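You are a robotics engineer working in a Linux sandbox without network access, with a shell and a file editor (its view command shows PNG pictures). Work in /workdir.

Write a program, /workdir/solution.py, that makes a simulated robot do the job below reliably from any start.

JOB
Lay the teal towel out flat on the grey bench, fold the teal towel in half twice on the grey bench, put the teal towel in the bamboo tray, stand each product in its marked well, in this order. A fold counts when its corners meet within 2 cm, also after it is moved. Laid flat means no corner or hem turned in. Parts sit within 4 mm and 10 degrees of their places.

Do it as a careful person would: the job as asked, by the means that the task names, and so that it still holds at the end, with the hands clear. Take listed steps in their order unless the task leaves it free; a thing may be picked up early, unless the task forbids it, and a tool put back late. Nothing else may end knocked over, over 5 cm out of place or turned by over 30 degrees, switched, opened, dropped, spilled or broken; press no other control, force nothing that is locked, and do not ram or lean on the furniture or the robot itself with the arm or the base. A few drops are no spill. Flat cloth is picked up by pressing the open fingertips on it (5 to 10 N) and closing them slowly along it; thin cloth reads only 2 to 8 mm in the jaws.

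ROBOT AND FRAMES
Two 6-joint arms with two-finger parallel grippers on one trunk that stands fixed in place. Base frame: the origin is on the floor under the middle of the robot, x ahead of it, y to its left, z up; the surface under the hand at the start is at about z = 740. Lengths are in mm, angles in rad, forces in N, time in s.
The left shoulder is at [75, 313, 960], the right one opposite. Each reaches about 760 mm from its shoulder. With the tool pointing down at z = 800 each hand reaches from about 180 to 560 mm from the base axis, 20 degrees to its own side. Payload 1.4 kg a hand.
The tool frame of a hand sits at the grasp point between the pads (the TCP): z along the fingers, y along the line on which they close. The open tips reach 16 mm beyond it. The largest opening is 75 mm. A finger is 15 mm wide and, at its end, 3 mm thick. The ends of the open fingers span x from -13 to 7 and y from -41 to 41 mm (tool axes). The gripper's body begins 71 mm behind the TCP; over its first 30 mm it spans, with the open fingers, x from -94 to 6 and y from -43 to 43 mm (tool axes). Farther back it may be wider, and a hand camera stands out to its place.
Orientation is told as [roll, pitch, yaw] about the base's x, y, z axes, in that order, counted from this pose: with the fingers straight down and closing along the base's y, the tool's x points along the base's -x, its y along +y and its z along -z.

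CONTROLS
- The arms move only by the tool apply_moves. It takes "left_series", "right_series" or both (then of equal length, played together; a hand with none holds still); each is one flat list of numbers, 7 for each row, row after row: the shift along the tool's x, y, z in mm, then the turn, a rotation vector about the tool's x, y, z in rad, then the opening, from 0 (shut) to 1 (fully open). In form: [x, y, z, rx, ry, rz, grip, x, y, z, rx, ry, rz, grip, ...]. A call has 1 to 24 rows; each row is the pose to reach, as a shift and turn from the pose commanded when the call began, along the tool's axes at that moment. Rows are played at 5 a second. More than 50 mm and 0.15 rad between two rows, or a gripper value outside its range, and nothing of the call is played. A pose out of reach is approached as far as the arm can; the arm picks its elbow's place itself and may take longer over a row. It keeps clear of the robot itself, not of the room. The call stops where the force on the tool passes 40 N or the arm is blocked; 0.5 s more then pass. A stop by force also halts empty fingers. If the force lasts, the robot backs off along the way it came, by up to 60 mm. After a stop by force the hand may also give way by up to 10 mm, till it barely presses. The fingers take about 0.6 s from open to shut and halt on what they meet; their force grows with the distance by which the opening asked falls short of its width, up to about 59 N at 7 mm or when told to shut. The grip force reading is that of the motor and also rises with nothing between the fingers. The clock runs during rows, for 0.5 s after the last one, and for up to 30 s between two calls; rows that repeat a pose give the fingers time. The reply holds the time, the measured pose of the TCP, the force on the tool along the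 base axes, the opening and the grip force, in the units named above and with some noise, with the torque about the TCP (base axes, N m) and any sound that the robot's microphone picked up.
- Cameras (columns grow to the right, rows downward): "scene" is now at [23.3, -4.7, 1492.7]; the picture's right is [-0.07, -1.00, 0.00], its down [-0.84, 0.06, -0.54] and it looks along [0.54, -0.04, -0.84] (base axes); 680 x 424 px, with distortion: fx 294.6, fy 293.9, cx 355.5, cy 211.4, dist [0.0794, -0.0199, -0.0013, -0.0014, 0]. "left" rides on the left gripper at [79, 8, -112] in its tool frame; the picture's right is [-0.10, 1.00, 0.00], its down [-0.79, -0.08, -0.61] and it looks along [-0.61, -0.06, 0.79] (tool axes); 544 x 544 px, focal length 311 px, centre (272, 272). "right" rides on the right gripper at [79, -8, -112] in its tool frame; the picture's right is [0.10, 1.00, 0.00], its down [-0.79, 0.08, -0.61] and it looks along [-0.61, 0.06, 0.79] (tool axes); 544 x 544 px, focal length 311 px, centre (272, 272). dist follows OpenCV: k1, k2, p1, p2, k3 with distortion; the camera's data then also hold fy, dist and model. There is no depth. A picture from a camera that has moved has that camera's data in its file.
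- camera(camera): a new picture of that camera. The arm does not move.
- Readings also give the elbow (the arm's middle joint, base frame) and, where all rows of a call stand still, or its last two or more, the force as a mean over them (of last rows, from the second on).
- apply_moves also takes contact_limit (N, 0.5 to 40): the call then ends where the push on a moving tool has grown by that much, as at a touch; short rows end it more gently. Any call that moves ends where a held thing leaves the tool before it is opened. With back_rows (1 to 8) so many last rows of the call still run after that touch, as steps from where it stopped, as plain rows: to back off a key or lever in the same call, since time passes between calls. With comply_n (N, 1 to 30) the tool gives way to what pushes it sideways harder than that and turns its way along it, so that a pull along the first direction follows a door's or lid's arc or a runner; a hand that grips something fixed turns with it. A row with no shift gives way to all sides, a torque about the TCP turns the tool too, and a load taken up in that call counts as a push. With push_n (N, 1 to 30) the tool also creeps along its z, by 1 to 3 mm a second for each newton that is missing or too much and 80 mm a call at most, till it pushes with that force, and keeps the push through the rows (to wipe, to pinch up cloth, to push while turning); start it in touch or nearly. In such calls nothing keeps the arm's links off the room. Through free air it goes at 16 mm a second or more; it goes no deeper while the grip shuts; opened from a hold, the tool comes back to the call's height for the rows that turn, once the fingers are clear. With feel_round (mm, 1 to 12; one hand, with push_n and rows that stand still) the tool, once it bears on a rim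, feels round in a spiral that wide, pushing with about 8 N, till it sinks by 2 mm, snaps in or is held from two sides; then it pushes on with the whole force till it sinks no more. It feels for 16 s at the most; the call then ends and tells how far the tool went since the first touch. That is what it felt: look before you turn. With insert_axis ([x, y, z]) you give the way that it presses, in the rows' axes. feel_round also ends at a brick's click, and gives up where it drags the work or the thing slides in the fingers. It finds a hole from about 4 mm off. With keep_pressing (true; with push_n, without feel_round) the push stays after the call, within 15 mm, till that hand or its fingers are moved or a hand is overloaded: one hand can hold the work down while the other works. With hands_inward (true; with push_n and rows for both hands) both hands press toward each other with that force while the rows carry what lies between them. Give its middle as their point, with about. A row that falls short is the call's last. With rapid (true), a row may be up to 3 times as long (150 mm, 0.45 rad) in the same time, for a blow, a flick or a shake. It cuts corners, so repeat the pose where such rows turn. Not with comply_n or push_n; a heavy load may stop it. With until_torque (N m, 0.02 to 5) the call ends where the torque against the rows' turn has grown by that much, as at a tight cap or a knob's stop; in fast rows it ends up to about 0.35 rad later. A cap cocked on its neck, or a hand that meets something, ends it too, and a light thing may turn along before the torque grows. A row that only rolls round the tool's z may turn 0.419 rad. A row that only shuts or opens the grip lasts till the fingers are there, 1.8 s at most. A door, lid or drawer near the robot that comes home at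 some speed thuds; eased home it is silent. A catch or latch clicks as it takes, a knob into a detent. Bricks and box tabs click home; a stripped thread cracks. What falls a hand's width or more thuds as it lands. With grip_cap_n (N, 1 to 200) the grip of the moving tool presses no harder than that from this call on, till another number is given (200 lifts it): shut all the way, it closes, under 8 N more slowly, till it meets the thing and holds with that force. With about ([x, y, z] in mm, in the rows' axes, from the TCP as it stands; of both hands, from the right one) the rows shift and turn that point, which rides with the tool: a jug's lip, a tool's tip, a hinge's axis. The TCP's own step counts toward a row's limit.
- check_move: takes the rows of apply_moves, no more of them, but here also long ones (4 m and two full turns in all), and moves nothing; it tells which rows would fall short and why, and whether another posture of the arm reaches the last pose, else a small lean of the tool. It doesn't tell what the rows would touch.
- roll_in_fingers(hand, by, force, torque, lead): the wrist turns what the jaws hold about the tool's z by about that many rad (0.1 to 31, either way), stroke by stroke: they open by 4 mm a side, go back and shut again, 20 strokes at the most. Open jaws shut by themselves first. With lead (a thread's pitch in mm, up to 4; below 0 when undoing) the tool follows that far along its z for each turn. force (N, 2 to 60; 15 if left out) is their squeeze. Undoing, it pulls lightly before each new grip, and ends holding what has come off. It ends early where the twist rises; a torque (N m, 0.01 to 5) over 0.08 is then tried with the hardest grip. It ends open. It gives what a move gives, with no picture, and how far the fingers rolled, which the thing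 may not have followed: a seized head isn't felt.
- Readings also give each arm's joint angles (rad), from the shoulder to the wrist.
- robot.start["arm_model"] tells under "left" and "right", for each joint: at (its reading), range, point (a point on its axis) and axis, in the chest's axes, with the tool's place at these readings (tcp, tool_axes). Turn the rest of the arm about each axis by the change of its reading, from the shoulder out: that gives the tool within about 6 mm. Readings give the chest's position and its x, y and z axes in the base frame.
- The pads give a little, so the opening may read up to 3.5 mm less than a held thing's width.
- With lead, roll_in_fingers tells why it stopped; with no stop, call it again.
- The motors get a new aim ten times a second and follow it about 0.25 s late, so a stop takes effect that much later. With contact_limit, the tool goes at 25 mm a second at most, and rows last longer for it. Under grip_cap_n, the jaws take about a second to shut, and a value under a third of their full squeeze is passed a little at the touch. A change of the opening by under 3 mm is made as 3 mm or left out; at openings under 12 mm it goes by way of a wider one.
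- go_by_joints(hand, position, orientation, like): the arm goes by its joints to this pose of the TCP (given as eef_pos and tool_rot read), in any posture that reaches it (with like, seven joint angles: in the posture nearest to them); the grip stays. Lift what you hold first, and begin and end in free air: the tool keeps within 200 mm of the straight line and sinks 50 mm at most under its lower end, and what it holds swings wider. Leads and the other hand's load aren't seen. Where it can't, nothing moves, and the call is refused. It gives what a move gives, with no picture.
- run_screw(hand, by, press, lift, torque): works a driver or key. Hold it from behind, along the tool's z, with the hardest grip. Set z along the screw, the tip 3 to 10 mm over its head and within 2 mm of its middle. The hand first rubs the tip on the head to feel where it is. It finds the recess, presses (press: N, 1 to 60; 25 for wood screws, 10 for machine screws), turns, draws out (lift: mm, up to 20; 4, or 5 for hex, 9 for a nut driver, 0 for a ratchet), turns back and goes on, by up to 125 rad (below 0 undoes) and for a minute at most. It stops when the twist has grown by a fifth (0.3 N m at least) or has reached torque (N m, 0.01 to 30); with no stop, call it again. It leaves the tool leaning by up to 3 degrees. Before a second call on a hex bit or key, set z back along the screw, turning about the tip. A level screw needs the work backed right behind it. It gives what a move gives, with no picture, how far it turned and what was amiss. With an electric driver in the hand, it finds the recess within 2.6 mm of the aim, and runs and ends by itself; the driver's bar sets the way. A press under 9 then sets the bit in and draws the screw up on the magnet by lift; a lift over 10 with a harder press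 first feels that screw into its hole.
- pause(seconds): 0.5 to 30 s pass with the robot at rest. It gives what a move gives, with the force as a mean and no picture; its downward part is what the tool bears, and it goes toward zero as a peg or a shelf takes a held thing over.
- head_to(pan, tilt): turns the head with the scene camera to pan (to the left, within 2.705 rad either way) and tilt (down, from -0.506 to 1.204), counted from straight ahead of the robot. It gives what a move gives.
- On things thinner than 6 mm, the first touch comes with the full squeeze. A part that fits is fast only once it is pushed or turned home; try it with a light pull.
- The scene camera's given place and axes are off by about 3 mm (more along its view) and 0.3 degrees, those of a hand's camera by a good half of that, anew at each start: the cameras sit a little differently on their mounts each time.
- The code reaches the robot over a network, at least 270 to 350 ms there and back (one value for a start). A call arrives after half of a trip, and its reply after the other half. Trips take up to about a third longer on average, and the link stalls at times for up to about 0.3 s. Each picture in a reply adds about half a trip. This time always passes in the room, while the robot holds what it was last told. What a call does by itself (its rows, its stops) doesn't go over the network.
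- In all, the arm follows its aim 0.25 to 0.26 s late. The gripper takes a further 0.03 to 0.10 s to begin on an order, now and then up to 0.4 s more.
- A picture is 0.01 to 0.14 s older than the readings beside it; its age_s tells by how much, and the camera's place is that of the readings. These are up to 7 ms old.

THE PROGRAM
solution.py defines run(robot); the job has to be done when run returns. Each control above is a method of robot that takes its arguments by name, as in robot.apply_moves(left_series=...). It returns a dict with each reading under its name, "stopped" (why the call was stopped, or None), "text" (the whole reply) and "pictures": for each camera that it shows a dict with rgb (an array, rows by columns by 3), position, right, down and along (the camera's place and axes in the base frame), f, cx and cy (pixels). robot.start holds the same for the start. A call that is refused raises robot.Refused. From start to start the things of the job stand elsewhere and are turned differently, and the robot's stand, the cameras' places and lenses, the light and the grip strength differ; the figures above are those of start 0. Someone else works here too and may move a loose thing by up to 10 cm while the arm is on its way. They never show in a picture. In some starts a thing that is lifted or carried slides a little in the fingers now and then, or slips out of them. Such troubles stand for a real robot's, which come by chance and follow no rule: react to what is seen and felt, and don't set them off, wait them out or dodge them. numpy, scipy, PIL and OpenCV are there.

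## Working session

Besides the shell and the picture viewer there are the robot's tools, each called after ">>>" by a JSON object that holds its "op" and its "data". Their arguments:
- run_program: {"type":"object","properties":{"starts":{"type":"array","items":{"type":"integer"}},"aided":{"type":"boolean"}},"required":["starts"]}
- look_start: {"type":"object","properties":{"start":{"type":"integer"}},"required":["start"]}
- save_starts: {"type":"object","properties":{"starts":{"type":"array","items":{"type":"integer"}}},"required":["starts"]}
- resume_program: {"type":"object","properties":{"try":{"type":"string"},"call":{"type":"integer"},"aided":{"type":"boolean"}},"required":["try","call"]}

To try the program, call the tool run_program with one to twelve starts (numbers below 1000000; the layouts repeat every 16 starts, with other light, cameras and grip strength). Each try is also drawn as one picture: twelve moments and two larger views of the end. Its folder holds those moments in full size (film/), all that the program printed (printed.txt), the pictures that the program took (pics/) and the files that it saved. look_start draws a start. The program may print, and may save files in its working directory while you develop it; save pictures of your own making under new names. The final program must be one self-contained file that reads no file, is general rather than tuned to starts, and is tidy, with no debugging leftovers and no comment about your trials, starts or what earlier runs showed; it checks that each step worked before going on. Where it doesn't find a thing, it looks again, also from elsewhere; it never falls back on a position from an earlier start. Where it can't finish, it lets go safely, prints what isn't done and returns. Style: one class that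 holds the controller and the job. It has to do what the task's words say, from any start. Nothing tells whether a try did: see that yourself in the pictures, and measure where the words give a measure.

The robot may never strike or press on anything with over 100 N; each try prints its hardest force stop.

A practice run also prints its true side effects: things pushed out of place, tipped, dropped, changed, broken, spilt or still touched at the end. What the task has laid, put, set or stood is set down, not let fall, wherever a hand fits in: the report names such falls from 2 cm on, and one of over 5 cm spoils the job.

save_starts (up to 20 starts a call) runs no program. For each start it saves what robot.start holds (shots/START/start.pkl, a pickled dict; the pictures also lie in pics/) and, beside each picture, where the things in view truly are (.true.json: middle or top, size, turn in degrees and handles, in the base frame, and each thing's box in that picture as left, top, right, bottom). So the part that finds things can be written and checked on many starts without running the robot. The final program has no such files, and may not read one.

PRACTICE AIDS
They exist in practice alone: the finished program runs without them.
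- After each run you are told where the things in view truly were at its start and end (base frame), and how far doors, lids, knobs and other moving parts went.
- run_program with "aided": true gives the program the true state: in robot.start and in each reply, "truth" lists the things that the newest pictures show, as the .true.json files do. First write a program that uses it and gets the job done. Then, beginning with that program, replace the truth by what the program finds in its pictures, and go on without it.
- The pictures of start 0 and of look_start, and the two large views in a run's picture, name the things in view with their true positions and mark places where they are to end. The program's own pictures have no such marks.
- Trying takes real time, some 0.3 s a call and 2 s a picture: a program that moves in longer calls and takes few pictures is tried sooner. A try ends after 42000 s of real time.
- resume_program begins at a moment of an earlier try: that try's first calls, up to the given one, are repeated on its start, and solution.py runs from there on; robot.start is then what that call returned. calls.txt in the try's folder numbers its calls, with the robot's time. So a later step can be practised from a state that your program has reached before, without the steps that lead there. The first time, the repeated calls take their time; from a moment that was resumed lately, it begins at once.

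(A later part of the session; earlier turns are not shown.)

```bash
cd /workdir; cat src/c_see.py
```

```text
    # -------------------------------------------------------------- pictures

    def look(self, camera):
        """A new picture, white-balanced on the bench, with the camera's true place."""
        picture = self.robot.camera(camera=camera)["pictures"][camera]
        view = {
            "camera": camera,
            "given": (np.array(picture["position"], float),
                      np.array([picture[axis] for axis in ("right", "down", "along")], float).T),
            "focal": np.array([picture["f"], picture.get("fy", picture["f"])]),
            "centre": np.array([picture["cx"], picture["cy"]]) - 0.5,
            "dist": picture.get("dist", [0] * 5),
            "slack": np.zeros(6),
        }
        rgb = np.asarray(picture["rgb"], "f4")
        clear = np.ones(rgb.shape[:2], "u1")
        if camera in HANDS:
            view["read"] = self.read_pose(camera)
        self.aim_camera(view)
        for hand in HANDS:
            for part in self.arm_parts(hand, hand == camera):
                if hand == camera or ((part - view["eye"]) @ view["axes"][:, 2]).min() > 20:
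                    cv2.fillConvexPoly(clear, cv2.convexHull(project(view, part).astype("i4")), 0)
        view["clear"] = clear.astype("f4")
        pixels = project(view, ground(200, 900, -500, 500, BENCH, 8))
        colours = sample(rgb, pixels)[sample(view["clear"], pixels) > 0.99]
        if len(colours) < 20:
            colours = rgb.reshape(-1, 3)
        darkest = colours.min(1)
        view["rgb"] = rgb / np.median(colours[darkest >= 0.8 * np.percentile(darkest, 95)], 0).clip(20)
        return view

    def overlook(self):
        """A picture of the whole bench with the hands out of the way."""
        self.park()
        return self.look("scene")

    def arm_parts(self, hand, own_view):
        """Points whose convex hulls cover the arm; for its own camera only the gripper."""
        p, R = self.pose(hand)
        half = self.gap(hand) / 2
        parts = [[(x, y, z) for x in (12, -96) for y in (-46, 46) for z in (-66, -130)]]
        for side in (-1, 1):
            parts.append([(x, side * (half + y), 17) for x in (6, -8) for y in (-2, 4)]
                         + [(x, side * (half + y), z) for x in (12, -82) for y in (-2, 27) for z in (-48, -72)])
        parts = [np.array(part) @ R.T + p for part in parts]
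        if not own_view:
            joints = [*arm_joints(hand, p, R)[0][1:5], R @ [-44, 0, -110] + p]
            links = [(*pair, 48) for pair in zip(joints, joints[1:])] + [(joints[3], R @ [92, 0, -115] + p, 24)]
            ball = unit(np.indices((3, 3, 3)).reshape(3, -1).T - 1.0)
            parts += [np.r_[a + radius * ball, b + radius * ball] for a, b, radius in links]
        return parts

    def aim_camera(self, view):
        """Set the view's eye and axes from its given place and the calibration, and for a hand its true pose."""
        eye, axes = view["given"]
        camera = view["camera"]
        mount = self.mounts[camera]
        if camera in HANDS:
            p, R = view["read"]
            true_p, true_R = self.true_pose(camera, p, R)
            eye, axes = true_p + true_R @ R.T @ (eye - p), true_R @ R.T @ axes
        view["eye"] = eye + axes @ mount[:3] + view["slack"][:3]
        view["axes"] = turn(view["slack"][3:]) @ axes @ turn(mount[3:])
        if camera in HANDS:
            swing = turn(view["slack"][3:])
            view["tool"] = eye + view["slack"][:3] + swing @ (true_p - eye), swing @ true_R

    # -------------------------------------------------------------- fitting edge models to pictures

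    def match_edges(self, view, name, span):
        """Search span pixels to each side of a thing's expected edges; gives points, pixels and directions."""
        candidates, normals, contrast, coarse = EDGES[name]
        if view["camera"] == "scene":
            span = min(span, 4)
        pose = self.things[name]
        candidates, normals = placed(pose, candidates), placed((0, 0, pose[2]), normals)
        spots = project(view, candidates)
        along = project(view, candidates[:, 0] + 0.1 * np.cross(UP, normals)) - spots[:, 0]
        across = unit(along[:, ::-1] * [1, -1])
        across *= np.sign(((project(view, candidates[:, 0] + 0.1 * normals) - spots[:, 0]) * across).sum(1))[:, None]
        rows = np.arange(len(spots))
        outermost = (spots * across[:, None]).sum(2).argmax(1)
        points, spots = candidates[rows, outermost], spots[rows, outermost]

        step = max(0.5, span / 20)
        offsets = np.arange(-span - 3 * step, span + 3.1 * step, step)
        pixels = spots[:, None] + offsets[:, None] * across[:, None]
        level = (sample(cv2.GaussianBlur(view["rgb"] ** 2, (0, 0), 1.4 * step), pixels) * contrast[:, None]).sum(2)
        clear = sample(view["clear"], pixels) > 0.99
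        rise = (level[:, 4:] - level[:, :-4]) * (clear[:, 4:] & clear[:, :-4])
        offsets = offsets[2:-2]
        before, peak, after = rise[:, :-2], rise[:, 1:-1], rise[:, 2:]
        strong = (peak >= before) & (peak > after) & (peak > 0.05) & (before > 0) & (after > 0)
        best = (strong * np.minimum(peak, 0.3) * (1 - 0.5 * (offsets[1:-1] / span) ** 2)).argmax(1)
        before, peak, after = before[rows, best], peak[rows, best], after[rows, best]
        shift = offsets[best + 1] + step / 2 * (before - after) / np.minimum(before - 2 * peak + after, -1e-6)
        visible = clear[:, len(offsets) // 2 + 2] & (coarse | (span <= 8))
        if name == "bench" and view["camera"] == "scene":
            visible &= normals[:, 0] > -0.5  # the robot's own deck hides the near edge
        found = visible & strong[rows, best]
        return points[found], (spots + shift[:, None] * across)[found], across[found], visible.sum()

    def fit(self, views, names, spans, calibrate=(), still=False, slack=1.0):
        """Fit the named things' edges to the views, by moving the things (unless they are still), each view's
        camera within its slack, and the cameras to calibrate. Gives each view's share of edges that match."""
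        hands = [hand for hand in HANDS if hand in calibrate]
        blocks = {name: (self.things[name], np.array([30, 30, 10]) * (1e-5 if still else 1)) for name in names}
        for i, view in enumerate(views):
            blocks[i] = view["slack"], slack * np.repeat([1, 0.003], 3)
        for camera in calibrate:
            blocks["mount", camera] = self.mounts[camera], np.repeat([1.2, 0.002] if camera in HANDS else [2, 0.003], 3)
        for hand in hands:
            blocks["joints", hand] = self.errors[hand], [0.02, 0.05, 0.06, 0.07, 0.04, 0.04] + [0.015] * 4
        ends = np.cumsum([len(values) for values, _ in blocks.values()])
        columns = {key: slice(end - len(blocks[key][0]), end) for key, end in zip(blocks, ends)}
        prior = np.diag(1 / np.concatenate([sigma for _, sigma in blocks.values()]) ** 2)
        for hand in hands:  # the joints' errors mostly cancel out at the fingertips
            p = np.array([400, 300 * SIDE[hand], 780])
            pivots, axes, shares, _ = arm_joints(hand, p, facing())
            shift = np.cross(axes, p - pivots).T @ shares / 5
            prior[columns["joints", hand], columns["joints", hand]] += shift.T @ shift
        counts = np.zeros((len(views), len(names), 2))
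        for span in spans:
            matches = {(i, name): self.match_edges(view, name, span) for i, view in enumerate(views) for name in names}
            for _ in range(3):
                system = prior.copy()
                slope = prior @ np.concatenate([values * (key not in names) for key, (values, _) in blocks.items()])
                steps = {name: self.things[name].copy() for name in names}
                for (i, name), (points, pixels, across, visible) in matches.items():
                    error, rows = self.edge_errors(views[i], i, name, points, pixels, across, calibrate)
                    jacobian = np.zeros((len(error), len(prior)))
                    for key, part in rows.items():
                        jacobian[:, columns[key]] = part
                    weight = (1 + (error / (0.3 * span)) ** 2) ** -2 / (0.6 * span) ** 2
                    system += jacobian.T @ (jacobian * weight[:, None])
                    slope += jacobian.T @ (weight * error)
                    counts[i, names.index(name)] = (abs(error) < 1).sum(), visible
                change = np.linalg.solve(system, -slope)
                for key, (values, _) in blocks.items():
                    values += change[columns[key]]
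                for view in views:
                    self.aim_camera(view)
                for (i, name), (points, *rest) in matches.items():
                    own = placed((0, 0, -steps[name][2]), points - at_height(steps[name], 0))
                    matches[i, name] = placed(self.things[name], own), *rest
        return counts[..., 0].sum(1) / np.maximum(counts[..., 1].sum(1), 40)

    def lock_on(self, view, names):
        """A first guess at an arm's errors: of several tries, the one whose edges fit its picture best."""
        hand, best = view["camera"], (-1, None)
        for pitch in np.radians([0, -3, 3]):
            for side in np.radians([0, -2.5, 2.5]):
                self.errors[hand][:] = np.r_[-0.45 * side, 0.7 * pitch, -0.9 * pitch, 1.2 * pitch, side, np.zeros(5)]
                self.mounts[hand][:] = view["slack"][:] = 0
                self.aim_camera(view)
                share = self.fit([view], names, (24, 14, 8, 5, 3), [hand], still=True)[0]
                if share > best[0]:
                    best = share, self.errors[hand].copy()
        self.errors[hand][:] = best[1]
        self.mounts[hand][:] = view["slack"][:] = 0
        self.aim_camera(view)
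        return best[0]

    def edge_errors(self, view, index, name, points, pixels, across, calibrate):
        """How far the points lie from their edges, in pixels, and how that changes with each block of unknowns."""
        error, *nudged = (((project(view, points + d) - pixels) * across).sum(1)
                          for d in np.vstack([np.zeros(3), 0.01 * np.eye(3)]))
        push = (np.array(nudged) - error).T / 0.01
        twist = np.cross(points - view["eye"], push)
        spin = np.radians(np.cross(points - at_height(self.things[name], 0), push)[:, 2])
        rows = {name: np.c_[push[:, :2], spin], index: -np.c_[push, twist]}
        camera = view["camera"]
        if camera in calibrate:
            rows["mount", camera] = -np.c_[push @ view["axes"], twist @ view["axes"]]
            if camera in HANDS:
                pivots, axes, shares, _ = arm_joints(camera, *view["read"])
                rows["joints", camera] = -(np.cross(points[:, None] - pivots, push[:, None]) * axes).sum(2) @ shares
        return error, rows

    # -------------------------------------------------------------- finding the furniture

    def find_bench(self, view):
        """The bench's pose, from its far edge and its two side edges."""
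        grid = ground(450, 1400, -1000, 1000, BENCH, 4)
        grey = sample(view["rgb"], project(view, grid)).min(2) > 0.5
        grey = cv2.morphologyEx(grey.astype("u1"), cv2.MORPH_OPEN, np.ones((9, 9)))
        outline = max(cv2.findContours(grey, cv2.RETR_EXTERNAL, cv2.CHAIN_APPROX_NONE)[0], key=cv2.contourArea)[:, 0]
        outline = grid[outline[:, 1], outline[:, 0]]
        best = (0, None)
        for yaw in np.arange(-20, 20.5, 0.5):
            x, y, _ = placed((0, 0, -yaw), outline).T
            xs, ys = np.arange(400, 800, 4), np.arange(-300, 300, 4)
            far = (abs(x - 425 - xs[:, None]) < 8).sum(1)
            sides = (abs(abs(y - ys[:, None]) - 595) < 8).sum(1)
            if far.max() + sides.max() > best[0]:
                centre = placed((0, 0, yaw), [xs[far.argmax()], ys[sides.argmax()], 0])
                best = far.max() + sides.max(), np.array([centre[0], centre[1], yaw])
        return best[1]

    def find_wooden(self, view, name):
        """The pose of the tray or the caddy that fits a level view of the bench best, and how well it fits."""
        scale = 0.4

        def detail(rgb):
            log = np.log(rgb.astype("f4") + 0.06)
            layers = np.dstack([log.mean(2), 1.5 * (log[..., 0] - log[..., 1]), 1.5 * (log[..., 2] - log[..., 1])])
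            wide = 12 if name == "caddy" else 30
            return cv2.GaussianBlur(layers, (0, 0), 2 * scale) - cv2.GaussianBlur(layers, (0, 0), wide * scale)

        grid = ground(100, 1000, -750, 650, CADDY_TOP, 1 / scale)
        level = detail(sample(view["rgb"], project(view, grid), 0.8))
        size = 270 if name == "caddy" else 370
        patch = ground(-size / 2, size / 2, -size / 2, size / 2, 0, 1 / scale)
        best = (0, None)
        for yaw in range(0, 360 if name == "caddy" else 90, 5):
            x, y, _ = np.moveaxis(placed((0, 0, -yaw), patch), -1, 0)
            model = np.full(patch.shape, 0.9)
            model[(abs(x) < 100) & (abs(y) < 65) if name == "caddy" else np.maximum(abs(x), abs(y)) < 120] = WOOD
            for well_x, well_y, radius, colour in WELLS.values() if name == "caddy" else ():
                model[np.hypot(x - well_x, y - well_y) < radius] = WOOD / 2
                model[(abs(x - well_x) < 25.5) & (abs(y - label_row(well_y)) < 6)] = colour
            _, score, _, (column, row) = cv2.minMaxLoc(cv2.matchTemplate(level, detail(model), cv2.TM_CCORR_NORMED))
            if score > best[0]:
                best = score, np.array([*(grid[row, column, :2] + size / 2), yaw], float)
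        return best[1], best[0]

    # -------------------------------------------------------------- calibrating

    def viewpoint(self, hand, target, distance, yaw=0, tilt=20, roll=0):
        """A pose from which the hand's camera sees the target clear of the fingers; yaw counts from the arm."""
        R = facing(bearing(target - arm_base(hand)) + yaw, tilt, roll)
        return target - R @ (distance * np.array([-0.22, 0, 0.975]) + [79, 8 * SIDE[hand], -112]), R

    def survey(self):
        """Find the bench, the tray and the caddy in the scene camera's picture."""
        view = self.look("scene")
        self.things.setdefault("bench", self.find_bench(view))
        for name in ("tray", "caddy"):
            self.things[name], score = self.find_wooden(view, name)
            if score < 0.3:
                raise Unfinished(f"the {name} isn't to be seen")
        self.fit([view], FURNITURE, (4, 4, 2))
        return view

    def calibrate(self):
        """Measure both arms' errors and the cameras' mounts from a few pictures of the furniture."""
        self.park()
        views = [self.survey()]
        targets = {"left": at_height(self.things["caddy"], 760), "right": at_height(self.things["tray"], 760)}
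        angles = {"left": [(340, 0, 35, 0), (280, -60, 20, 30), (280, 60, 20, -30)],
                  "right": [(330, 0, 10, 0), (300, 80, 10, -20), (320, -40, 20, 20)]}
        for i in range(3):
            self.travel({hand: self.viewpoint(hand, targets[hand], *angles[hand][i]) for hand in HANDS})
            for hand in HANDS:
                views.append(self.look(hand))
                if i == 0:
                    self.lock_on(views[-1], FURNITURE)
        return self.fit(views, FURNITURE, (14, 8, 5, 3, 2, 2), HANDS + ("scene",))
```

```bash
cd /workdir; cat src/d_towel.py src/d_wares.py
```

```text
    # -------------------------------------------------------------- seeing the towel

    def towel_outline(self, view, z=CLOTH - 1, folded=False):
        """The towel's outline at height z, anticlockwise in steps of 1 mm, and which of it is in plain view."""
        light = cv2.GaussianBlur(view["rgb"], (0, 0), 0.7) ** 2
        grid = ground(160, 900, -680, 520, z, 1.0)
        pixels = project(view, grid)
        red, green, blue = np.moveaxis(sample(light, pixels), -1, 0)
        clear = sample(view["clear"], pixels) > 0.99
        teal, sheen = ((green > ratio * red + 0.01) & (blue > 0.53 * green) & (blue < 1.4 * green) & clear
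                       for ratio in (1.75, 1.2 if folded else 1.75))
        teal = cv2.morphologyEx(teal.astype("u1"), cv2.MORPH_OPEN, np.ones((3, 3)))
        teal = cv2.morphologyEx(teal, cv2.MORPH_CLOSE, np.ones((41, 41))) & sheen  # cloth seen aslant looks pale
        outlines = cv2.findContours(teal, cv2.RETR_EXTERNAL, cv2.CHAIN_APPROX_NONE)[0]
        if not outlines or max(map(cv2.contourArea, outlines)) < 400:
            return None, None
        cells = max(outlines, key=cv2.contourArea)[::-1, 0]
        plain = cv2.erode(clear.astype("u1"), np.ones((7, 7)))[cells[:, 1], cells[:, 0]]
        points = gaussian_filter1d(grid[cells[:, 1], cells[:, 0]], 1.5, axis=0, mode="wrap")
        run = np.r_[0, np.linalg.norm(np.diff(points, axis=0), axis=1).cumsum()]
        steps = np.arange(0, run[-1])
        return np.array([np.interp(steps, run, column) for column in points.T]).T, np.interp(steps, run, plain) > 0.5

    def towel_corners(self, view, z=CLOTH - 1, folded=False):
        """The outline's corners as (point, inward bearing, merit), the most like a free corner of the towel first."""
        outline, plain = self.towel_outline(view, z, folded)
        if outline is None:
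            return []
        ahead, behind = (unit(np.roll(outline, n, 0) - outline) for n in (-18, 18))
        bend = np.degrees(np.arctan2(np.cross(ahead, behind)[:, 2], (ahead * behind).sum(1))) % 360
        corners = []
        for i in np.flatnonzero((bend == minimum_filter1d(bend, 25, mode="wrap")) & (bend < 140)):
            sides, lengths = [], []
            for way in (1, -1):
                index = (i + way * np.arange(5, 70)) % len(outline)
                seen = outline[index[:np.r_[plain[index], False].argmin()]]
                if len(seen) >= 10:
                    middle = seen[:20].mean(0)
                    along = np.linalg.svd(seen[:20] - middle)[2][0]
                    along *= np.sign(along @ (middle - outline[i]))
                    sides.append((middle, along))
                    lengths.append(np.r_[abs(np.cross(along, seen - middle)[:, 2]) < 3, False].argmin())
            if len(sides) == 2:
                (a, u), (b, v) = sides
                angle = (bearing(v) - bearing(u)) % 360
                point = a + u * np.cross(b - a, v)[2] / np.cross(u, v)[2] if 30 < angle < 150 else outline[i]
                blunt = np.linalg.norm(outline - point, axis=1).min()
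                merit = min(lengths) / 2 - 0.7 * max(0, abs(angle - 90) - 8) - 5 * max(0, blunt - 3)
                corners.append((point if blunt < 8 else outline[i], bearing(u) + angle / 2, merit))
        return sorted(corners, key=lambda corner: -corner[2])

    def towel_quad(self, view, layers=1):
        """The outline's four outermost points (near right, far right, far left, near left), the lengths of the
        sides that start at them, and the outline's share of the open towel's area."""
        outline, _ = self.towel_outline(view, BENCH + 4 * min(layers, 3))
        if outline is None:
            raise Unfinished("the towel isn't to be seen")
        angle = (cv2.minAreaRect(outline[:, :2].astype("f4"))[2] + 45) % 90 - 45
        quad = np.array([outline[(outline @ heading(angle + a)).argmax()] for a in (-135, -45, 45, 135)])
        sides = np.linalg.norm(quad - np.roll(quad, -1, 0), axis=1)
        return quad, sides, cv2.contourArea(outline[:, :2].astype("f4")) / TOWEL ** 2

    def towel_end(self, view, near, outward, across, height):
        """Where the towel's side, seen from beside it, ends in the outward direction; None if not near the point.
        The end is measured in a plane that faces the camera, so that its height matters little."""
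        outline, plain = self.towel_outline(view, BENCH + 2, True)
        if outline is None:
            return None
        axes, origin = np.array([outward, across, UP]), at_height(near, BENCH)
        points, eye = (outline - origin) @ axes.T, axes @ (view["eye"] - origin)
        end = 0
        for window in (70, 32):
            side = points[abs(points[:, 0] - end + window) < window / 2, 1].min(initial=99)
            sight = np.array([0, side - eye[1], height - eye[2]])
            profile = eye + (points - eye) * ((sight @ sight) / ((points - eye) @ sight))[:, None]
            reach = np.where(np.hypot(profile[:, 1] - side, profile[:, 2] - height) < 16, profile[:, 0], -999)
            end = reach.max()
        return near + end * outward + side * across if np.hypot(end, side) < 60 and plain[reach.argmax()] else None


    # -------------------------------------------------------------- seeing the products
    # A product's pose is six numbers: its middle, and its axis from foot to cap.

    def likeness(self, view, name, blur):
        """A map of the view's edges (by their doubled angle) and of how much it has the colour of a product's cap."""
        if blur not in view:
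            smooth = cv2.GaussianBlur(np.log(view["rgb"] + 0.1).astype("f4"), (0, 0), 0.8)
            smooth += smooth - smooth.mean(2, keepdims=True)  # steps in colour count double
            gx, gy = (cv2.Sobel(smooth, -1, i, 1 - i) / 8 for i in (1, 0))
            tensor = np.dstack([(gx * gx - gy * gy).sum(2), (2 * gx * gy).sum(2)])
            tensor /= (np.linalg.norm(tensor, axis=2, keepdims=True) + 0.02 ** 2) ** 0.8
            view[blur] = cv2.GaussianBlur(tensor * cv2.erode(view["clear"], None)[..., None], (0, 0), blur)
        off = np.linalg.norm(chroma(view["rgb"]) - chroma(SHAPES[name][3]), axis=2)
        colour = view["clear"] * (view["rgb"].max(2) > 0.3) / (1 + (off / 0.2) ** 4)
        return np.dstack([view[blur], cv2.GaussianBlur(colour, (0, 0), blur)]).astype("f4")

    def product_scores(self, view, likeness, name, poses):
        """How well a view bears out each of these poses of a product."""
        points, directions, faces, inside = product_model(name)
        middles, axes = poses[:, :3], unit(poses[:, 3:])
        towards = unit(view["eye"] - middles)
        across = unit(np.cross(towards, axes))
        frames = np.stack([across, np.cross(axes, across), axes], 1)
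        pixels, ahead, within = (project(view, middles[:, None] + own @ frames)
                                 for own in (points, points + 0.5 * directions, inside))
        dx, dy = np.moveaxis(ahead - pixels, -1, 0)
        length = np.hypot(dx, dy) + 1e-6
        edges = sample(likeness, pixels)
        strength = (edges[..., 0] * (dy * dy - dx * dx) - edges[..., 1] * 2 * dx * dy) / length ** 2
        weights = length * (faces * (towards * axes).sum(1, keepdims=True) >= 0)
        return (strength * weights).sum(1) / weights.sum(1) * (0.1 + sample(likeness, within)[..., 2].mean(1))

    def fit_product(self, views, name, poses, freedom, spreads):
        """From these first guesses, the product's pose that fits the views best, and its score in each view. The
        rows of freedom are the ways in which the pose may change; spreads are the sizes of the changes to try."""
        chance = np.random.default_rng(0)
        for spread in spreads:
            maps = [self.likeness(view, name, max(0.5, spread * (0.3 if view["camera"] == "scene" else 0.9)))
                    for view in views]
            for _ in range(3):
                scores = np.array([np.concatenate([self.product_scores(view, likeness, name, part) for part in
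                                                   np.array_split(poses, 1 + len(poses) // 20000)])
                                   for view, likeness in zip(views, maps)])
                order = np.argsort(-scores.sum(0))
                best, score = poses[order[0]], scores[:, order[0]]
                cells = np.round(poses[order[:3000], :3] / (2 * spread))
                poses = poses[order[np.sort(np.unique(cells, axis=0, return_index=True)[1])[:int(6 + 10 * spread)]]]
                changes = chance.normal(0, spread, (len(poses) * 60, len(freedom))) @ freedom
                poses = np.r_[poses, np.tile(poses, (60, 1)) + changes * chance.uniform(0.2, 1, (len(changes), 1))]
        return np.r_[best[:3], unit(best[3:])], score

    def find_product(self, views, name):
        """Search the bench for a product that stands or lies; gives its pose and its score in each view."""
        radius, height = SHAPES[name][:2]
        spots = ground(240, 800, -200, 600, 0, 5).reshape(-1, 3)
        guesses = []
        for middle, axes in ((BENCH + 6 + height / 2, [UP]), (BENCH + 3 + radius, map(heading, range(0, 360, 20)))):
            for axis in axes:
                guesses.append(np.c_[spots + middle * UP, np.tile(axis, (len(spots), 1))])
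        guesses = np.concatenate(guesses)
        caps = guesses[:, :3] + (height / 2 - 4) * guesses[:, 3:]
        cues = np.array([sample(self.likeness(view, name, 4), project(view, caps.reshape(19, -1, 3))).reshape(-1, 3)
                         for view in views])
        cue = (cues[..., 2] * np.linalg.norm(cues[..., :2], axis=2) ** 0.5).sum(0)
        return self.fit_product(views, name, guesses[np.argsort(-cue)[:20000]], np.diag([1] * 3 + [0.04] * 3),
                                (4, 2.5, 1.2, 0.5))
```

```bash
cd /workdir; cat src/e_cloth.py
```

```text
    # -------------------------------------------------------------- handling the towel

    def find_lane(self, view):
        """The middle of the free strip of bench between the tray and the goods."""
        grid = ground(200, 565, -500, 450, BENCH + 8, 2)
        red, _, blue = np.moveaxis(sample(view["rgb"], project(view, grid)), -1, 0)
        wooden = grid[(red > 1.5 * blue + 0.1).sum(1) > 2, 0, 1]
        right = placed(self.things["tray"], [(x, y, 0) for x in (-120, 120) for y in (-120, 120)])[:, 1].max()
        left = wooden[wooden > right + 100].min(initial=450)
        margin = min(175, (left - right) / 2)
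        return np.clip(-60, right + margin, left - margin)

    def pinch_pose(self, hand, point, yaws):
        """The tool's orientation, of these yaws, for a pinch at a point, and its merit; below zero it won't do."""
        options = [(min(self.room(hand, *by_tips(point + lift * UP, facing(yaw, tilt))) for lift in (-10, 70))
                    - 2, yaw, tilt) for yaw in yaws for tilt in (0, 10, -10, 20, -20, 30, -30, 40)]
        room, yaw, tilt = max(options, key=lambda o: min(o[0], 8) - abs(o[2]) / 10 - 3 * yaws.index(o[1]))
        return facing(yaw, tilt), room

    def press(self, spots, opening, depth=14):
        """Set the fingertips down on the cloth, each hand at its (point, rotation), and press with some 8 N."""
        self.move({hand: [by_tips(p + 14 * UP, R)] for hand, (p, R) in spots.items()}, opening=opening)
        self.move({hand: [by_tips(p + at_height(p - self.tips(hand), -depth), R)] for hand, (p, R) in spots.items()},
                  step=8)

    def pinch(self, spots, opening, depth=14, sweeps=None):
        """Press the open fingers on the cloth and close them slowly along it. With a sweep (direction, roll) the
        leading finger stays where it is, and the hand rolls on so that the other one keeps down on the bench."""
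        self.press(spots, opening, depth)
        pressed = {hand: self.aim(hand) for hand in spots}

        def row(hand, index, gap):
            p, R = pressed[hand]
            direction, roll = sweeps[hand] if sweeps else (np.zeros(3), 0)
            closed = (opening - max(gap, 6)) / 2
            share = min(1, (opening / max(gap, 6) - 1) / (opening / 20 - 1))
            tips = p + TIP * R[:, 2] + closed * direction - 0.6 * (index % 2) * UP
            return *by_tips(tips, leaning(R, bearing(direction), share * roll)), gap

        for _ in range(4):
            if self.play({hand: [row(hand, i, gap) for i, gap in enumerate(
                    [*np.linspace(self.opening[hand], min(13, self.opening[hand]), 13)[1:], 0, 0])] for hand in spots}):
                break
            self.opening.update({hand: self.gap(hand) * (self.gap(hand) > 13) for hand in spots})
            self.move({hand: [row(hand, 0, self.gap(hand))[:2]] for hand in spots}, step=8)

    def holds(self, hand):
        return self.opening[hand] == 0 and self.gap(hand) > 1.2

    def set_opening(self, hands, opening):
        self.play({hand: [(*self.aim(hand), opening)] for hand in hands})

    def rise(self, hands, by=50):
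        """Lift the hands, also where a first call ends because the fingers turn out to be empty."""
        tops = [{hand: (self.tips(hand) + by * UP, self.aim(hand)[1]) for hand in hands}]
        return self.carry(tops, step=25, rest=0) or self.carry(tops, step=25, rest=0)

    def drape(self, stations, **options):
        """Carry the cloth through stations. Tells whether the hands got there and still hold it."""
        return self.carry(stations, **options) and all(self.holds(hand) for hand in stations[0])

    def let_go(self, hands=HANDS, opening=45):
        self.set_opening(hands, opening)
        self.rise(hands, 60)
        self.park(hands)

    def take_corner(self, hand, corner, grips):
        """Pinch a corner, seen as (point, inward bearing, merit), and lift it a little. Gives the grip that held."""
        point, inward, _ = corner
        for attempt, (inset, aside, twist, opening) in enumerate(grips):
            def spot():
                place = point + inset * heading(inward) - aside * SIDE[hand] * heading(inward + 90)
                return place, *self.pinch_pose(hand, place, [inward + twist * SIDE[hand]])

            place, R, room = spot()
            if room < 0:
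                continue
            if self.pose(hand)[0][2] < 830:
                self.move({hand: [by_tips(place + 75 * UP, R)]}, opening=OPEN)
            else:
                self.travel({hand: by_tips(place + 75 * UP, R)}, opening=OPEN)
            near = [c for c in self.towel_corners(self.look(hand))
                    if np.linalg.norm(c[0] - point) < 25 and abs(wrapped(c[1] - inward)) < 30]
            if not near:
                return None
            point, inward, _ = near[0]
            self.pinch({hand: spot()[:2]}, opening)
            self.rise([hand], 45)
            if self.holds(hand):
                return twist
        return None

    def spread(self, corners, shake):
        """Take the towel by two corners, let it hang and lay it down again; with shake it first hangs by one."""
        first = max(corners, key=lambda c: c[2] - abs(wrapped(c[1] - 10)) / 12)
        flip = 180 * (abs(wrapped(first[1] - 35)) > 100)
        twists = {"right": self.take_corner("right", first, [(24, 0, flip, 42), (33, 0, flip, 50), (40, 0, flip, 62)])}
        if twists["right"] is None:
            return self.let_go(["right"])
        way = [(300, -110, 845, 38, 0), (305, -169, 795, 60, 25)]
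        if shake:
            spot = self.tips("right")
            way[:1] = [(spot[0], spot[1] - self.lane, 900, 30, 10), (470, 30, 1100, 45, 45), (420, -20, 960, 50, 25)]
        held = self.drape([{"right": (np.array([x, self.lane + y, z]), facing(yaw, tilt))}
                           for x, y, z, yaw, tilt in way], step=30)

        def adjacent(corner):
            """How much a corner looks like the other end of a hem that leads to the right hand."""
            hem = self.tips("right") - corner[0]
            twist = wrapped(corner[1] - bearing(hem))
            return (corner[2] - 0.4 * min(abs(twist - 45), abs(twist + 45) + 15)
                    - max(0, abs(np.linalg.norm(hem) - 265) - 45) / 3)

        second = max(self.towel_corners(self.look("scene")), key=adjacent, default=None) if held else None
        if second:
            flip = 180 * (abs(wrapped(second[1] + 35)) > 100)
            grips = [(28, 14, 45, 42), (28, 14, 45, 46), (33, 0, 0, 54)] if not flip else [(26, 0, 180, 44)] * 2
            twists["left"] = self.take_corner("left", second, grips)
        if twists.get("left") is None:
            self.carry([{"right": (at_height(self.tips("right"), CLOTH + 10), self.aim("right")[1])}], step=20)
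            return self.let_go()
        half = np.clip(np.linalg.norm(self.tips("left") - self.tips("right")) / 2 - 3, 105, 130)

        def hem(x, z, reach):
            return {hand: (np.array([x, self.lane + half * SIDE[hand], z]),
                           leaning(leaning(facing((twists[hand] % 180 * 0.9 - 52) * SIDE[hand]), -90 * SIDE[hand], 17),
                                   0, reach)) for hand in HANDS}

        self.carry([hem(330, 880, 10), hem(450, 1025, 25), hem(530, 1045, 38)], step=30)
        self.lay_down([hem(440, 890, 20), hem(325, 778, 5), hem(275, 757, -5), hem(250, 753, -12), hem(250, 741, -12)])

    def lay_down(self, stations):
        """Lay the hanging towel down along stations, also if one hand has lost it, and let go."""
        if not self.carry(stations, step=20):
            self.carry(stations[1:], step=20)
        self.let_go()

    def redrape(self, quad):
        """Lift the towel by its far corners till it hangs, and lay it down away from the robot."""
        across = unit(quad[2] - quad[1])
        along = np.cross(UP, across)
        holding = self.take_edge({"right": (quad[1], along, across), "left": (quad[2], along, -across)}, 1)
        if holding is None:
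            return self.let_go()
        half = (TOWEL - sum(inset for inset, _ in holding.values())) / 2 - 6

        def hem(x, z):
            return {hand: (np.array([x, self.lane + half * SIDE[hand], z]), facing(-90 * SIDE[hand])) for hand in HANDS}

        self.carry([hem(470, 830), hem(370, 1030), hem(275, 1050)], step=30)
        self.lay_down([hem(330, 920), hem(440, 800), hem(495, 762), hem(505, 750)])

    def smooth(self, quad):
        """Draw the two near corners towards the robot and apart, with the shut fingers pressing on them."""
        spots, ends = {}, {}
        for hand, corner in (("right", quad[0]), ("left", quad[3])):
            R = leaning(leaning(facing(-60 * SIDE[hand]), -90 * SIDE[hand], 10), 0, -8)
            spots[hand] = corner + 28 * unit(quad.mean(0) - corner), R
            ends[hand] = by_tips((225, self.lane + 141 * SIDE[hand], CLOTH - 13), R)
        if self.travel({hand: by_tips(p + 50 * UP, R) for hand, (p, R) in spots.items()}, opening=0):
            self.press(spots, 0, 12)
            self.move({hand: [pose] for hand, pose in ends.items()}, step=10)
            self.rise(HANDS, 60)

    def lay_flat(self):
        """Get the towel to lie flat in the lane, with four free corners. Gives those."""
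        smoothed = spreads = redrapes = 0
        for _ in range(20):
            view = self.overlook()
            quad, sides, area = self.towel_quad(view)
            corners = self.towel_corners(view)
            free = [any(np.linalg.norm(point - q) < 15 and abs(wrapped(inward - bearing(quad.mean(0) - q))) < 25
                        and merit > 0 for point, inward, merit in corners) for q in quad]
            self.robot.p('FLAT', round(area, 3), sides.round(), free, quad[[0, 3], :2].round().tolist())
            in_lane = (abs(quad[[0, 3], :2] - [(220, self.lane - 157), (220, self.lane + 157)]) < 35).all()
            if area > 0.955 and all(free) and sides.min() > 290 and in_lane:
                return quad
            if area > 0.85 and smoothed < 1 + all(free):
                smoothed += 1
                self.smooth(quad)
                continue
            smoothed = 0
            if area > 0.6 and free[1] and free[2] and min(sides[3], 290) < sides[1] < 335 and redrapes <= spreads:
                self.redrape(quad)
                redrapes += 1
            elif corners:
                self.spread(corners, spreads > 0 and area < 0.7)
                spreads += 1
        raise Unfinished("the towel won't lie flat")

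    def take_edge(self, grips, layers):
        """Pinch and raise corners that lie in so many layers; a grip is (corner, along, across), two directions into
        the cloth, and the fingers close along the first. Gives each hand's way across and its tilt, or None."""
        back, across_by, opening, roll, more_roll, least_tilt = PINCHES[layers]
        holding = {}

        def sweep(hand, p, R):
            along = grips[hand][1]
            tips = p + TIP * R[:, 2] + opening / 2 * along
            return along, next((angle for angle in range(more_roll, 0, -2)
                                if self.room(hand, *by_tips(tips, leaning(R, bearing(along), angle))) > 1), 0)

        def spot(hand, height):
            corner, along, across = grips[hand]
            point = at_height(corner + back * along + across_by * across, BENCH + 4.5 * layers)
            for tilt in range(least_tilt, 41, 5):
                R = leaning(facing(bearing(across), tilt), bearing(along), roll)
                if self.room(hand, *by_tips(point, R)) > 3:
                    break
            return point + height * UP, R

        if not self.travel(self.station({hand: spot(hand, 60) for hand in grips}), opening=OPEN):
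            return None
        for _ in range(3):
            empty = [hand for hand in grips if hand not in holding]
            for hand in empty:
                corner, along, across = grips[hand]
                grips[hand] = self.towel_end(self.look(hand), corner, -along, across, 4.5 * layers), along, across
                if grips[hand][0] is None:
                    return None
            poses = {hand: self.eased(hand, *spot(hand, 0)) for hand in empty}
            self.pinch({hand: (p + TIP * R[:, 2], R) for hand, (p, R) in poses.items()}, opening,
                       14 + 4 * (layers == 4), {hand: sweep(hand, *pose) for hand, pose in poses.items()})
            self.robot.p('SWEEP', {hand: sweep(hand, *pose)[1] for hand, pose in poses.items()})
            taken = {hand: ((self.tips(hand) - grips[hand][0]) @ grips[hand][2],
                            np.degrees(np.arcsin(poses[hand][1][:, 2] @ grips[hand][2]))) for hand in empty}
            self.rise(empty, 28)
            holding.update({hand: taken[hand] for hand in empty if self.holds(hand)})
            if len(holding) == len(grips):
                return holding
            self.shift([hand for hand in empty if hand not in holding], 30 * UP, opening=OPEN)
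            back, opening, roll = back + 2, min(OPEN, opening + 6), roll + 3
        return None

    def fold(self, quad, layers):
        """Fold the far edge onto the near one. Tells whether the hands held it all the way."""
        along = unit(quad[0] + quad[3] - quad[1] - quad[2])
        across = {hand: SIDE[hand] * np.cross(UP, along) for hand in HANDS}
        holding = self.take_edge({"right": (quad[1], along, across["right"]),
                                  "left": (quad[2], along, across["left"])}, layers)
        if holding is None:
            self.let_go()
            return False
        drawn = max(0, 280 - quad[[0, 3], 0].mean())  # the rising hands draw the towel off the robot
        ends = {"right": quad[0] - drawn * along, "left": quad[3] - drawn * along}
        span = np.linalg.norm(self.tips("left") - self.tips("right"))

        def station(before, height, trail):
            tips = {hand: at_height(ends[hand] - (short + before) * along + (holding[hand][0] + inwards) * across[hand],
                                    BENCH + 7 * layers + height) for hand, (short, inwards) in FOLDS[layers].items()}
            strain = max(0, np.linalg.norm(tips["left"] - tips["right"]) - span - 4)
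            return {hand: (tips[hand] + strain / 2 * across[hand],
                           leaning(facing(bearing(across[hand]), holding[hand][1]), bearing(-along), trail))
                    for hand in HANDS}

        # The way down is steep, so that the flap doesn't drag the towel along, and ends with the hem lying flat.
        held = True
        for way in ([(200, 80, 0), (178, 152, 0), (135, 122, 0), (95, 94, 0), (60, 70, 0)], [(25, 40, 20)],
                    [(11, 22, 35), (0, 9, 40)]):
            if not self.drape([station(*place) for place in way], step=12):
                held = False
                self.carry([station(25, 40, 20), station(0, 12, 30)], step=12)
                break
            seen = {hand: self.towel_end(self.look(hand), ends[hand], along, across[hand], 4.5 * layers)
                    for hand in HANDS}
            moved = {hand: corner - ends[hand] for hand, corner in seen.items() if corner is not None}
            for hand in HANDS:
                ends[hand] = ends[hand] + moved.get(hand, sum(moved.values()))
                if hand in moved: self.robot.p('W', hand, ends[hand], None, (self.tips(hand) - ends[hand]).round(), np.round(holding[hand]))
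        aside = {hand: self.aim(hand)[1][:, 1] * np.sign(self.aim(hand)[1][2, 1]) for hand in HANDS}
        self.play({hand: [(*self.aim(hand, (gap - 5) / 2 * aside[hand]), gap) for gap in (12, 20, 28, 36, 44, 44)]
                   for hand in HANDS})
        self.carry([station(-4, 27, 34), station(-18, 42, 26), station(-18, 90, 10)], step=10)
        return held

    def slide(self, hand, start, end):
        """Press the open fingers on the folded towel and slide it over the bench; start and end are (point, yaw)."""
        self.travel(self.station({hand: (start[0] + 45 * UP, facing(start[1]))}), opening=OPEN)
        self.press({hand: (start[0], facing(start[1]))}, OPEN, 9)
        z = self.aim(hand)[0][2] - TIP
        self.carry([{hand: (at_height(start[0] + share * (end[0] - start[0]), z),
                            facing(start[1] + share * (end[1] - start[1])))} for share in (0.25, 0.5, 0.75, 1)], step=12)
        self.rise([hand], 60)

    def stroke(self, quad):
        """Hold the stack down where its creases meet and stroke its top layer out towards the loose corners."""
        out = unit(quad[0] - quad[2])
        middle = at_height(quad.mean(0), BENCH + 20)
        pin = middle - 62 * out, leaning(facing(-45), bearing(out), 20)
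        R = leaning(facing(45), bearing(-out), 25)
        self.travel(self.station({"left": (pin[0] + 40 * UP, pin[1]), "right": (middle + 15 * out + 40 * UP, R)}), opening=24)
        self.press({"left": pin}, 24, 22)
        self.carry([{"right": (at_height(p, BENCH + z), R)} for p, z in
                    ((middle + 15 * out, 30), (middle + 20 * out, 13), (quad[0], 13), (quad[0] + 25 * out, 30))], step=8)
        self.rise(HANDS, 50)

    def put_in_tray(self, quad):
        """Take the stack by the middle of its crease, which faces the tray, and draw it over the rim."""
        along, across = unit(quad[3] - quad[0]), unit(quad[1] - quad[0])
        holding = self.take_edge({"right": (quad[0], along, across)}, 4)
        if holding is None:
            self.let_go(["right"])
            return False
        tray = self.things["tray"]
        yaw = (tray[2] + 45) % 90 - 45

        def station(back, z):
            return {"right": (at_height(tray, z) + back * heading(yaw + 90) + (holding["right"][0] - 78) * heading(yaw),
                              leaning(facing(yaw), yaw + 90, 36))}

        ok = self.drape([{"right": (at_height(self.tips("right"), 790), self.aim("right")[1])},
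                         station(110, 815), station(-25, 805), station(-50, 765)], step=12)
        self.let_go(["right"], 55)
        return ok
```

```bash
cd /workdir; cat src/f_wares.py; cat dev/build.py dev/dbg.py dev/x10.py
```

```text
    # -------------------------------------------------------------- planning for the products

    def seat(self, name):
        """The pose of a product that stands in its well."""
        return np.r_[placed(self.things["caddy"], (*WELLS[name][:2], WELL_FLOOR + SHAPES[name][1] / 2)), UP]

    def seated(self, name):
        off = self.products[name] - self.seat(name)
        return np.hypot(*off[:2]) < 7 and off[2] < 8 and np.linalg.norm(off[3:]) < 0.15

    def grasp(self, name, pose, spin, tilt):
        """The hand's pose on a product, tilted against the product's axis and spun about it."""
        radius, height = SHAPES[name][:2]
        lean = np.degrees(np.arccos(pose[5]))
        towards = bearing(pose[3:] if lean else pose[:3] - arm_base("left"))
        R = leaning(facing(towards + spin, tilt), towards, -lean)
        p = pose[:3] + (max(32, height - 30) - height / 2) * pose[3:]
        floor = pose[2] - height / 2 * abs(pose[5]) - radius * np.hypot(*pose[3:5])
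        lowest = p[2] + (hand_balls(2 * radius + 18)[:12, :3] @ R[2]).min()
        return p + max(0, floor + 4 - lowest) * UP, R

    def clearances(self, name, pose, tilts, others):
        """For each tilt and spin of the hand on a product: how clear it is of each of the other (name, pose) and,
        last, of the furniture and the arm's own limits. Beyond 15 mm the plainer grasp is the better one."""
        table = np.full((len(tilts), len(SPINS), len(others) + 1), -99.0)
        balls = hand_balls(2 * SHAPES[name][0] + 18)
        caddy = self.things["caddy"]
        for (i, tilt), (k, spin) in product(enumerate(tilts), enumerate(SPINS)):
            p, R = self.grasp(name, pose, spin, tilt)
            if arm_joints("left", p, R)[3] < -8 or abs(R[2, 1]) > np.hypot(*pose[3:5]) * pose[5] + 0.05:
                continue
            points = balls[:, :3] @ R.T + p
            outside = abs(placed((0, 0, -caddy[2]), points - at_height(caddy, BENCH))) - (100, 65, CADDY_TOP - BENCH)
            distances = []
            for other, other_pose in others:
                along = (points - other_pose[:3]) @ other_pose[3:]
                across = np.linalg.norm(points - other_pose[:3] - along[:, None] * other_pose[3:], axis=1)
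                distances.append(np.hypot((abs(along) - SHAPES[other][1] / 2).clip(0),
                                          (across - SHAPES[other][0]).clip(0)) + 99 * (other == name))
            distances.append(np.minimum(np.linalg.norm(outside.clip(0), axis=1), points[:, 2] - BENCH - 8)
                             + 15 * (np.arange(len(balls)) < 24))  # the fingers' ends have to get close
            clear = (np.array(distances) - balls[:, 3]).min(1)
            table[i, k] = np.minimum(clear, min(15, 1.5 * self.room("left", p, R))) - (1 - R[0, 0] ** 2) - abs(tilt) / 30
        return table

    def plan(self, names):
        """The next of these products to take, in the order that keeps the hand clearest to the end: that clearance,
        the product, and the grasp's spin and tilt."""
        others = [(name, pose) for name in SHAPES for pose in (self.products[name], self.seat(name))]
        tables = {name: [self.clearances(name, pose, TILTS, others) for pose in (self.products[name], self.seat(name))]
                  for name in names}

        @cache
        def best(waiting):
            there = [*((name in names and name not in waiting) == bool(i % 2) for i, (name, _) in enumerate(others)), True]
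            options = []
            for name in waiting:
                pick, place = (table[..., there].min(2) for table in tables[name])
                clear = np.minimum(pick.max(1), place.max(1))
                rest = best(waiting - {name})[0] if len(waiting) > 1 else 0
                options.append((np.exp(-clear.max() / 4) + rest, clear.max(), name,
                                SPINS[pick[clear.argmax()].argmax()], TILTS[clear.argmax()]))
            return min(options)

        return best(frozenset(names))[1:]
"build.py EXPERIMENT [RUNPREFIX MARK] -> solution.py"
import sys,glob,pickle
src=''.join(open(f).read() for f in sorted(glob.glob('/workdir/src/*.py')))
if len(sys.argv)>1:
    S=[]
    for pre,mark in zip(sys.argv[2::2],sys.argv[3::2]):
        for d in sorted(glob.glob(f'/workdir/runs/{pre}*')):
            try: st=pickle.load(open(d+'/states.pkl','rb')).get(mark)
            except Exception: continue
            if st:
                calls={int(l.split()[0]):l for l in open(d+'/calls.txt') if l[0].isdigit()}; n=st[0]
                while 'camera' in calls.get(n,''): n-=1
                S.append((n,st[1],d.split('/')[-1])); print(d.split('/')[-1],n,end='; ')
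    src+=f'\nSTATES={S!r}\n'+open('/workdir/dev/dbg.py').read()+open(f'/workdir/dev/{sys.argv[1]}.py').read()
compile(src,'s','exec'); open('/workdir/solution.py','w').write(src)

import pickle, time, traceback
np.set_printoptions(suppress=True,linewidth=220,precision=1)
class Spy:
    def __init__(s,robot): s.r=robot; s.start=robot.start; s.Refused=robot.Refused; s.log=[]; s.n=0; s.truth={}; s.job=None; s.out=open('out.txt','w'); s.states={}; s.t0=time.time()
    def p(s,*a): print(*a,file=s.out,flush=True)
    def __getattr__(s,name):
        def f(**k):
            import sys
            fr=sys._getframe(1); where=[]
            while fr and len(where)<7: where.append(fr.f_code.co_name); fr=fr.f_back
            where=[w for w in where if w not in('play','move','f','run','main','<module>','<dictcomp>','<listcomp>')][:3]
            r=getattr(s.r,name)(**k); s.n+=1; j=s.job
            s.log.append((name,k,r,j and pickle.dumps((j.errors,j.mounts,j.things,j.products)),where,s.n))
            for t in r.get('truth',[]): s.truth[t['name']]=t
            if name=='camera':
                t={t['name']:t for t in r.get('truth',[])}.get('teal towel')
                s.p(s.n,'cam',k['camera'],'/'.join(where),*([np.array(t['own_corners']).astype(int).tolist(),t['top_z'],t['lies_open']] if t and SHOW_TOWEL else []))
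            if name=='apply_moves' and j:
                old=j.reading; j.reading=r
                x=[l for l in r['text'].split('\n') if l and not l.startswith(('left_','right_','clock','chest','head','left joints','right joints'))]
                for h in HANDS:
                    if h+'_series' in k:
                        p,R=j.pose(h); q,Q=j.aim(h)
                        s.p(s.n,r['clock'],'/'.join(where),h[0],'tips',j.tips(h),'err',p-q,np.degrees(rotvec(R@Q.T)),'F',r[h+'_contact_force'],'gap',r[h+'_finger_gap'])
                if x: s.p('     >>',x)
                j.reading=old
            return r
        return f
    def mark(s,tag):
        j=s.job; s.states[tag]=(s.n,pickle.dumps({k:v for k,v in j.__dict__.items() if k!='robot'})); s.p('==== MARK',tag,s.n,j.reading.get('clock'),round(time.time()-s.t0))
    def save(s):
        pickle.dump((s.start,s.log),open('log.pkl','wb')); pickle.dump(s.states,open('states.pkl','wb'))
SHOW_TOWEL=True
def run(robot):
    spy=Spy(robot); global STATE; STATE=None
    if STATES and robot.start.get('clock',1)>0:
        def far(st):
            r=pickle.loads(st[1])['reading']
            if 'left_eef_pos' in robot.start: return sum(np.abs(np.array(r[k])-robot.start[k]).sum() for k in('left_eef_pos','right_eef_pos','clock'))
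            return np.abs(np.array(next(iter(robot.start['pictures'].values()))['position'])-pickle.loads(st[1]).get('_eye',0)).sum()
        STATE=min(STATES,key=far); spy.p('RESUME',STATE[2],far(STATE),list(robot.start)[:8])
    if STATE:
        j=Job.__new__(Job); j.__dict__.update(pickle.loads(STATE[1])); j.robot=spy; spy.n=STATE[0]
    else: j=Job(spy)
    spy.job=j
    try: main(j,spy)
    except Exception as e: print('EXC',repr(e)[:150]); spy.p(traceback.format_exc())
    spy.save()
def tw(j,s,tag,n=1):
    v=j.overlook(); t=s.truth['teal towel']; c=np.array(t['own_corners']); q,L,a=j.towel_quad(v,n); s.mark(tag)
    L=L.astype(int).tolist()
    if tag=='smooth': print(tag,t['lies_open'],round(a,2),int(j.reading['clock']),end=' | '); return q,a
    if tag in('f1','turned'):
        k=min(((0,1,3,2),(0,3,1,2)),key=lambda k:np.linalg.norm(c[k[0]]-c[k[1]]))
        x=[(c[k[1]]-c[k[0]]).astype(int).tolist(),(c[k[3]]-c[k[2]]).astype(int).tolist()]
    else:
        c=c[np.argsort(c[:,2])[::-1]]; x=(c-c[3])[[2,1,0]].astype(int).tolist()+[int(np.linalg.norm(c[:,None,:2]-c[:,:2],axis=-1).max())]
    print(tag,str(x).replace(' ',''),end=' | '); return q,a
def main(j,s):
    stage=STAGE
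    if not STATE:
        s.p('cal',j.calibrate().round(2).tolist(),j.things); j.lane=j.find_lane(j.overlook()); s.p('lane',j.lane); s.mark('cal')
    if stage<1: j.lay_flat()
    if stage<2:
        q,a=tw(j,s,'smooth')
        if not j.fold(q,1): print('nofold')
    if stage<3:
        q,a=tw(j,s,'f1',2)
        if a>.6: return
        c=at_height(q.mean(0),749); a=bearing(q[2]+q[3]-q[0]-q[1])-90; j.slide('right',(c,a-10),(np.array([348,j.lane,749.]),88))
    if stage<4:
        q,a=tw(j,s,'turned',2)
        if not j.fold(q,2): print('nofold')
    q,a=tw(j,s,'f2',3)
    if a>.32: return
    j.stroke(q); q,a=tw(j,s,'stroked',3)
    c=at_height(q.mean(0),758); a=bearing(q[1]+q[2]-q[0]-q[3]); j.slide('right',(c,a+80),(np.array([365,j.lane+15,758.]),-10)); q,a=tw(j,s,'rot',3)
    j.put_in_tray(q); tw(j,s,'tray',4)
STAGE=0
TRAY=1
```

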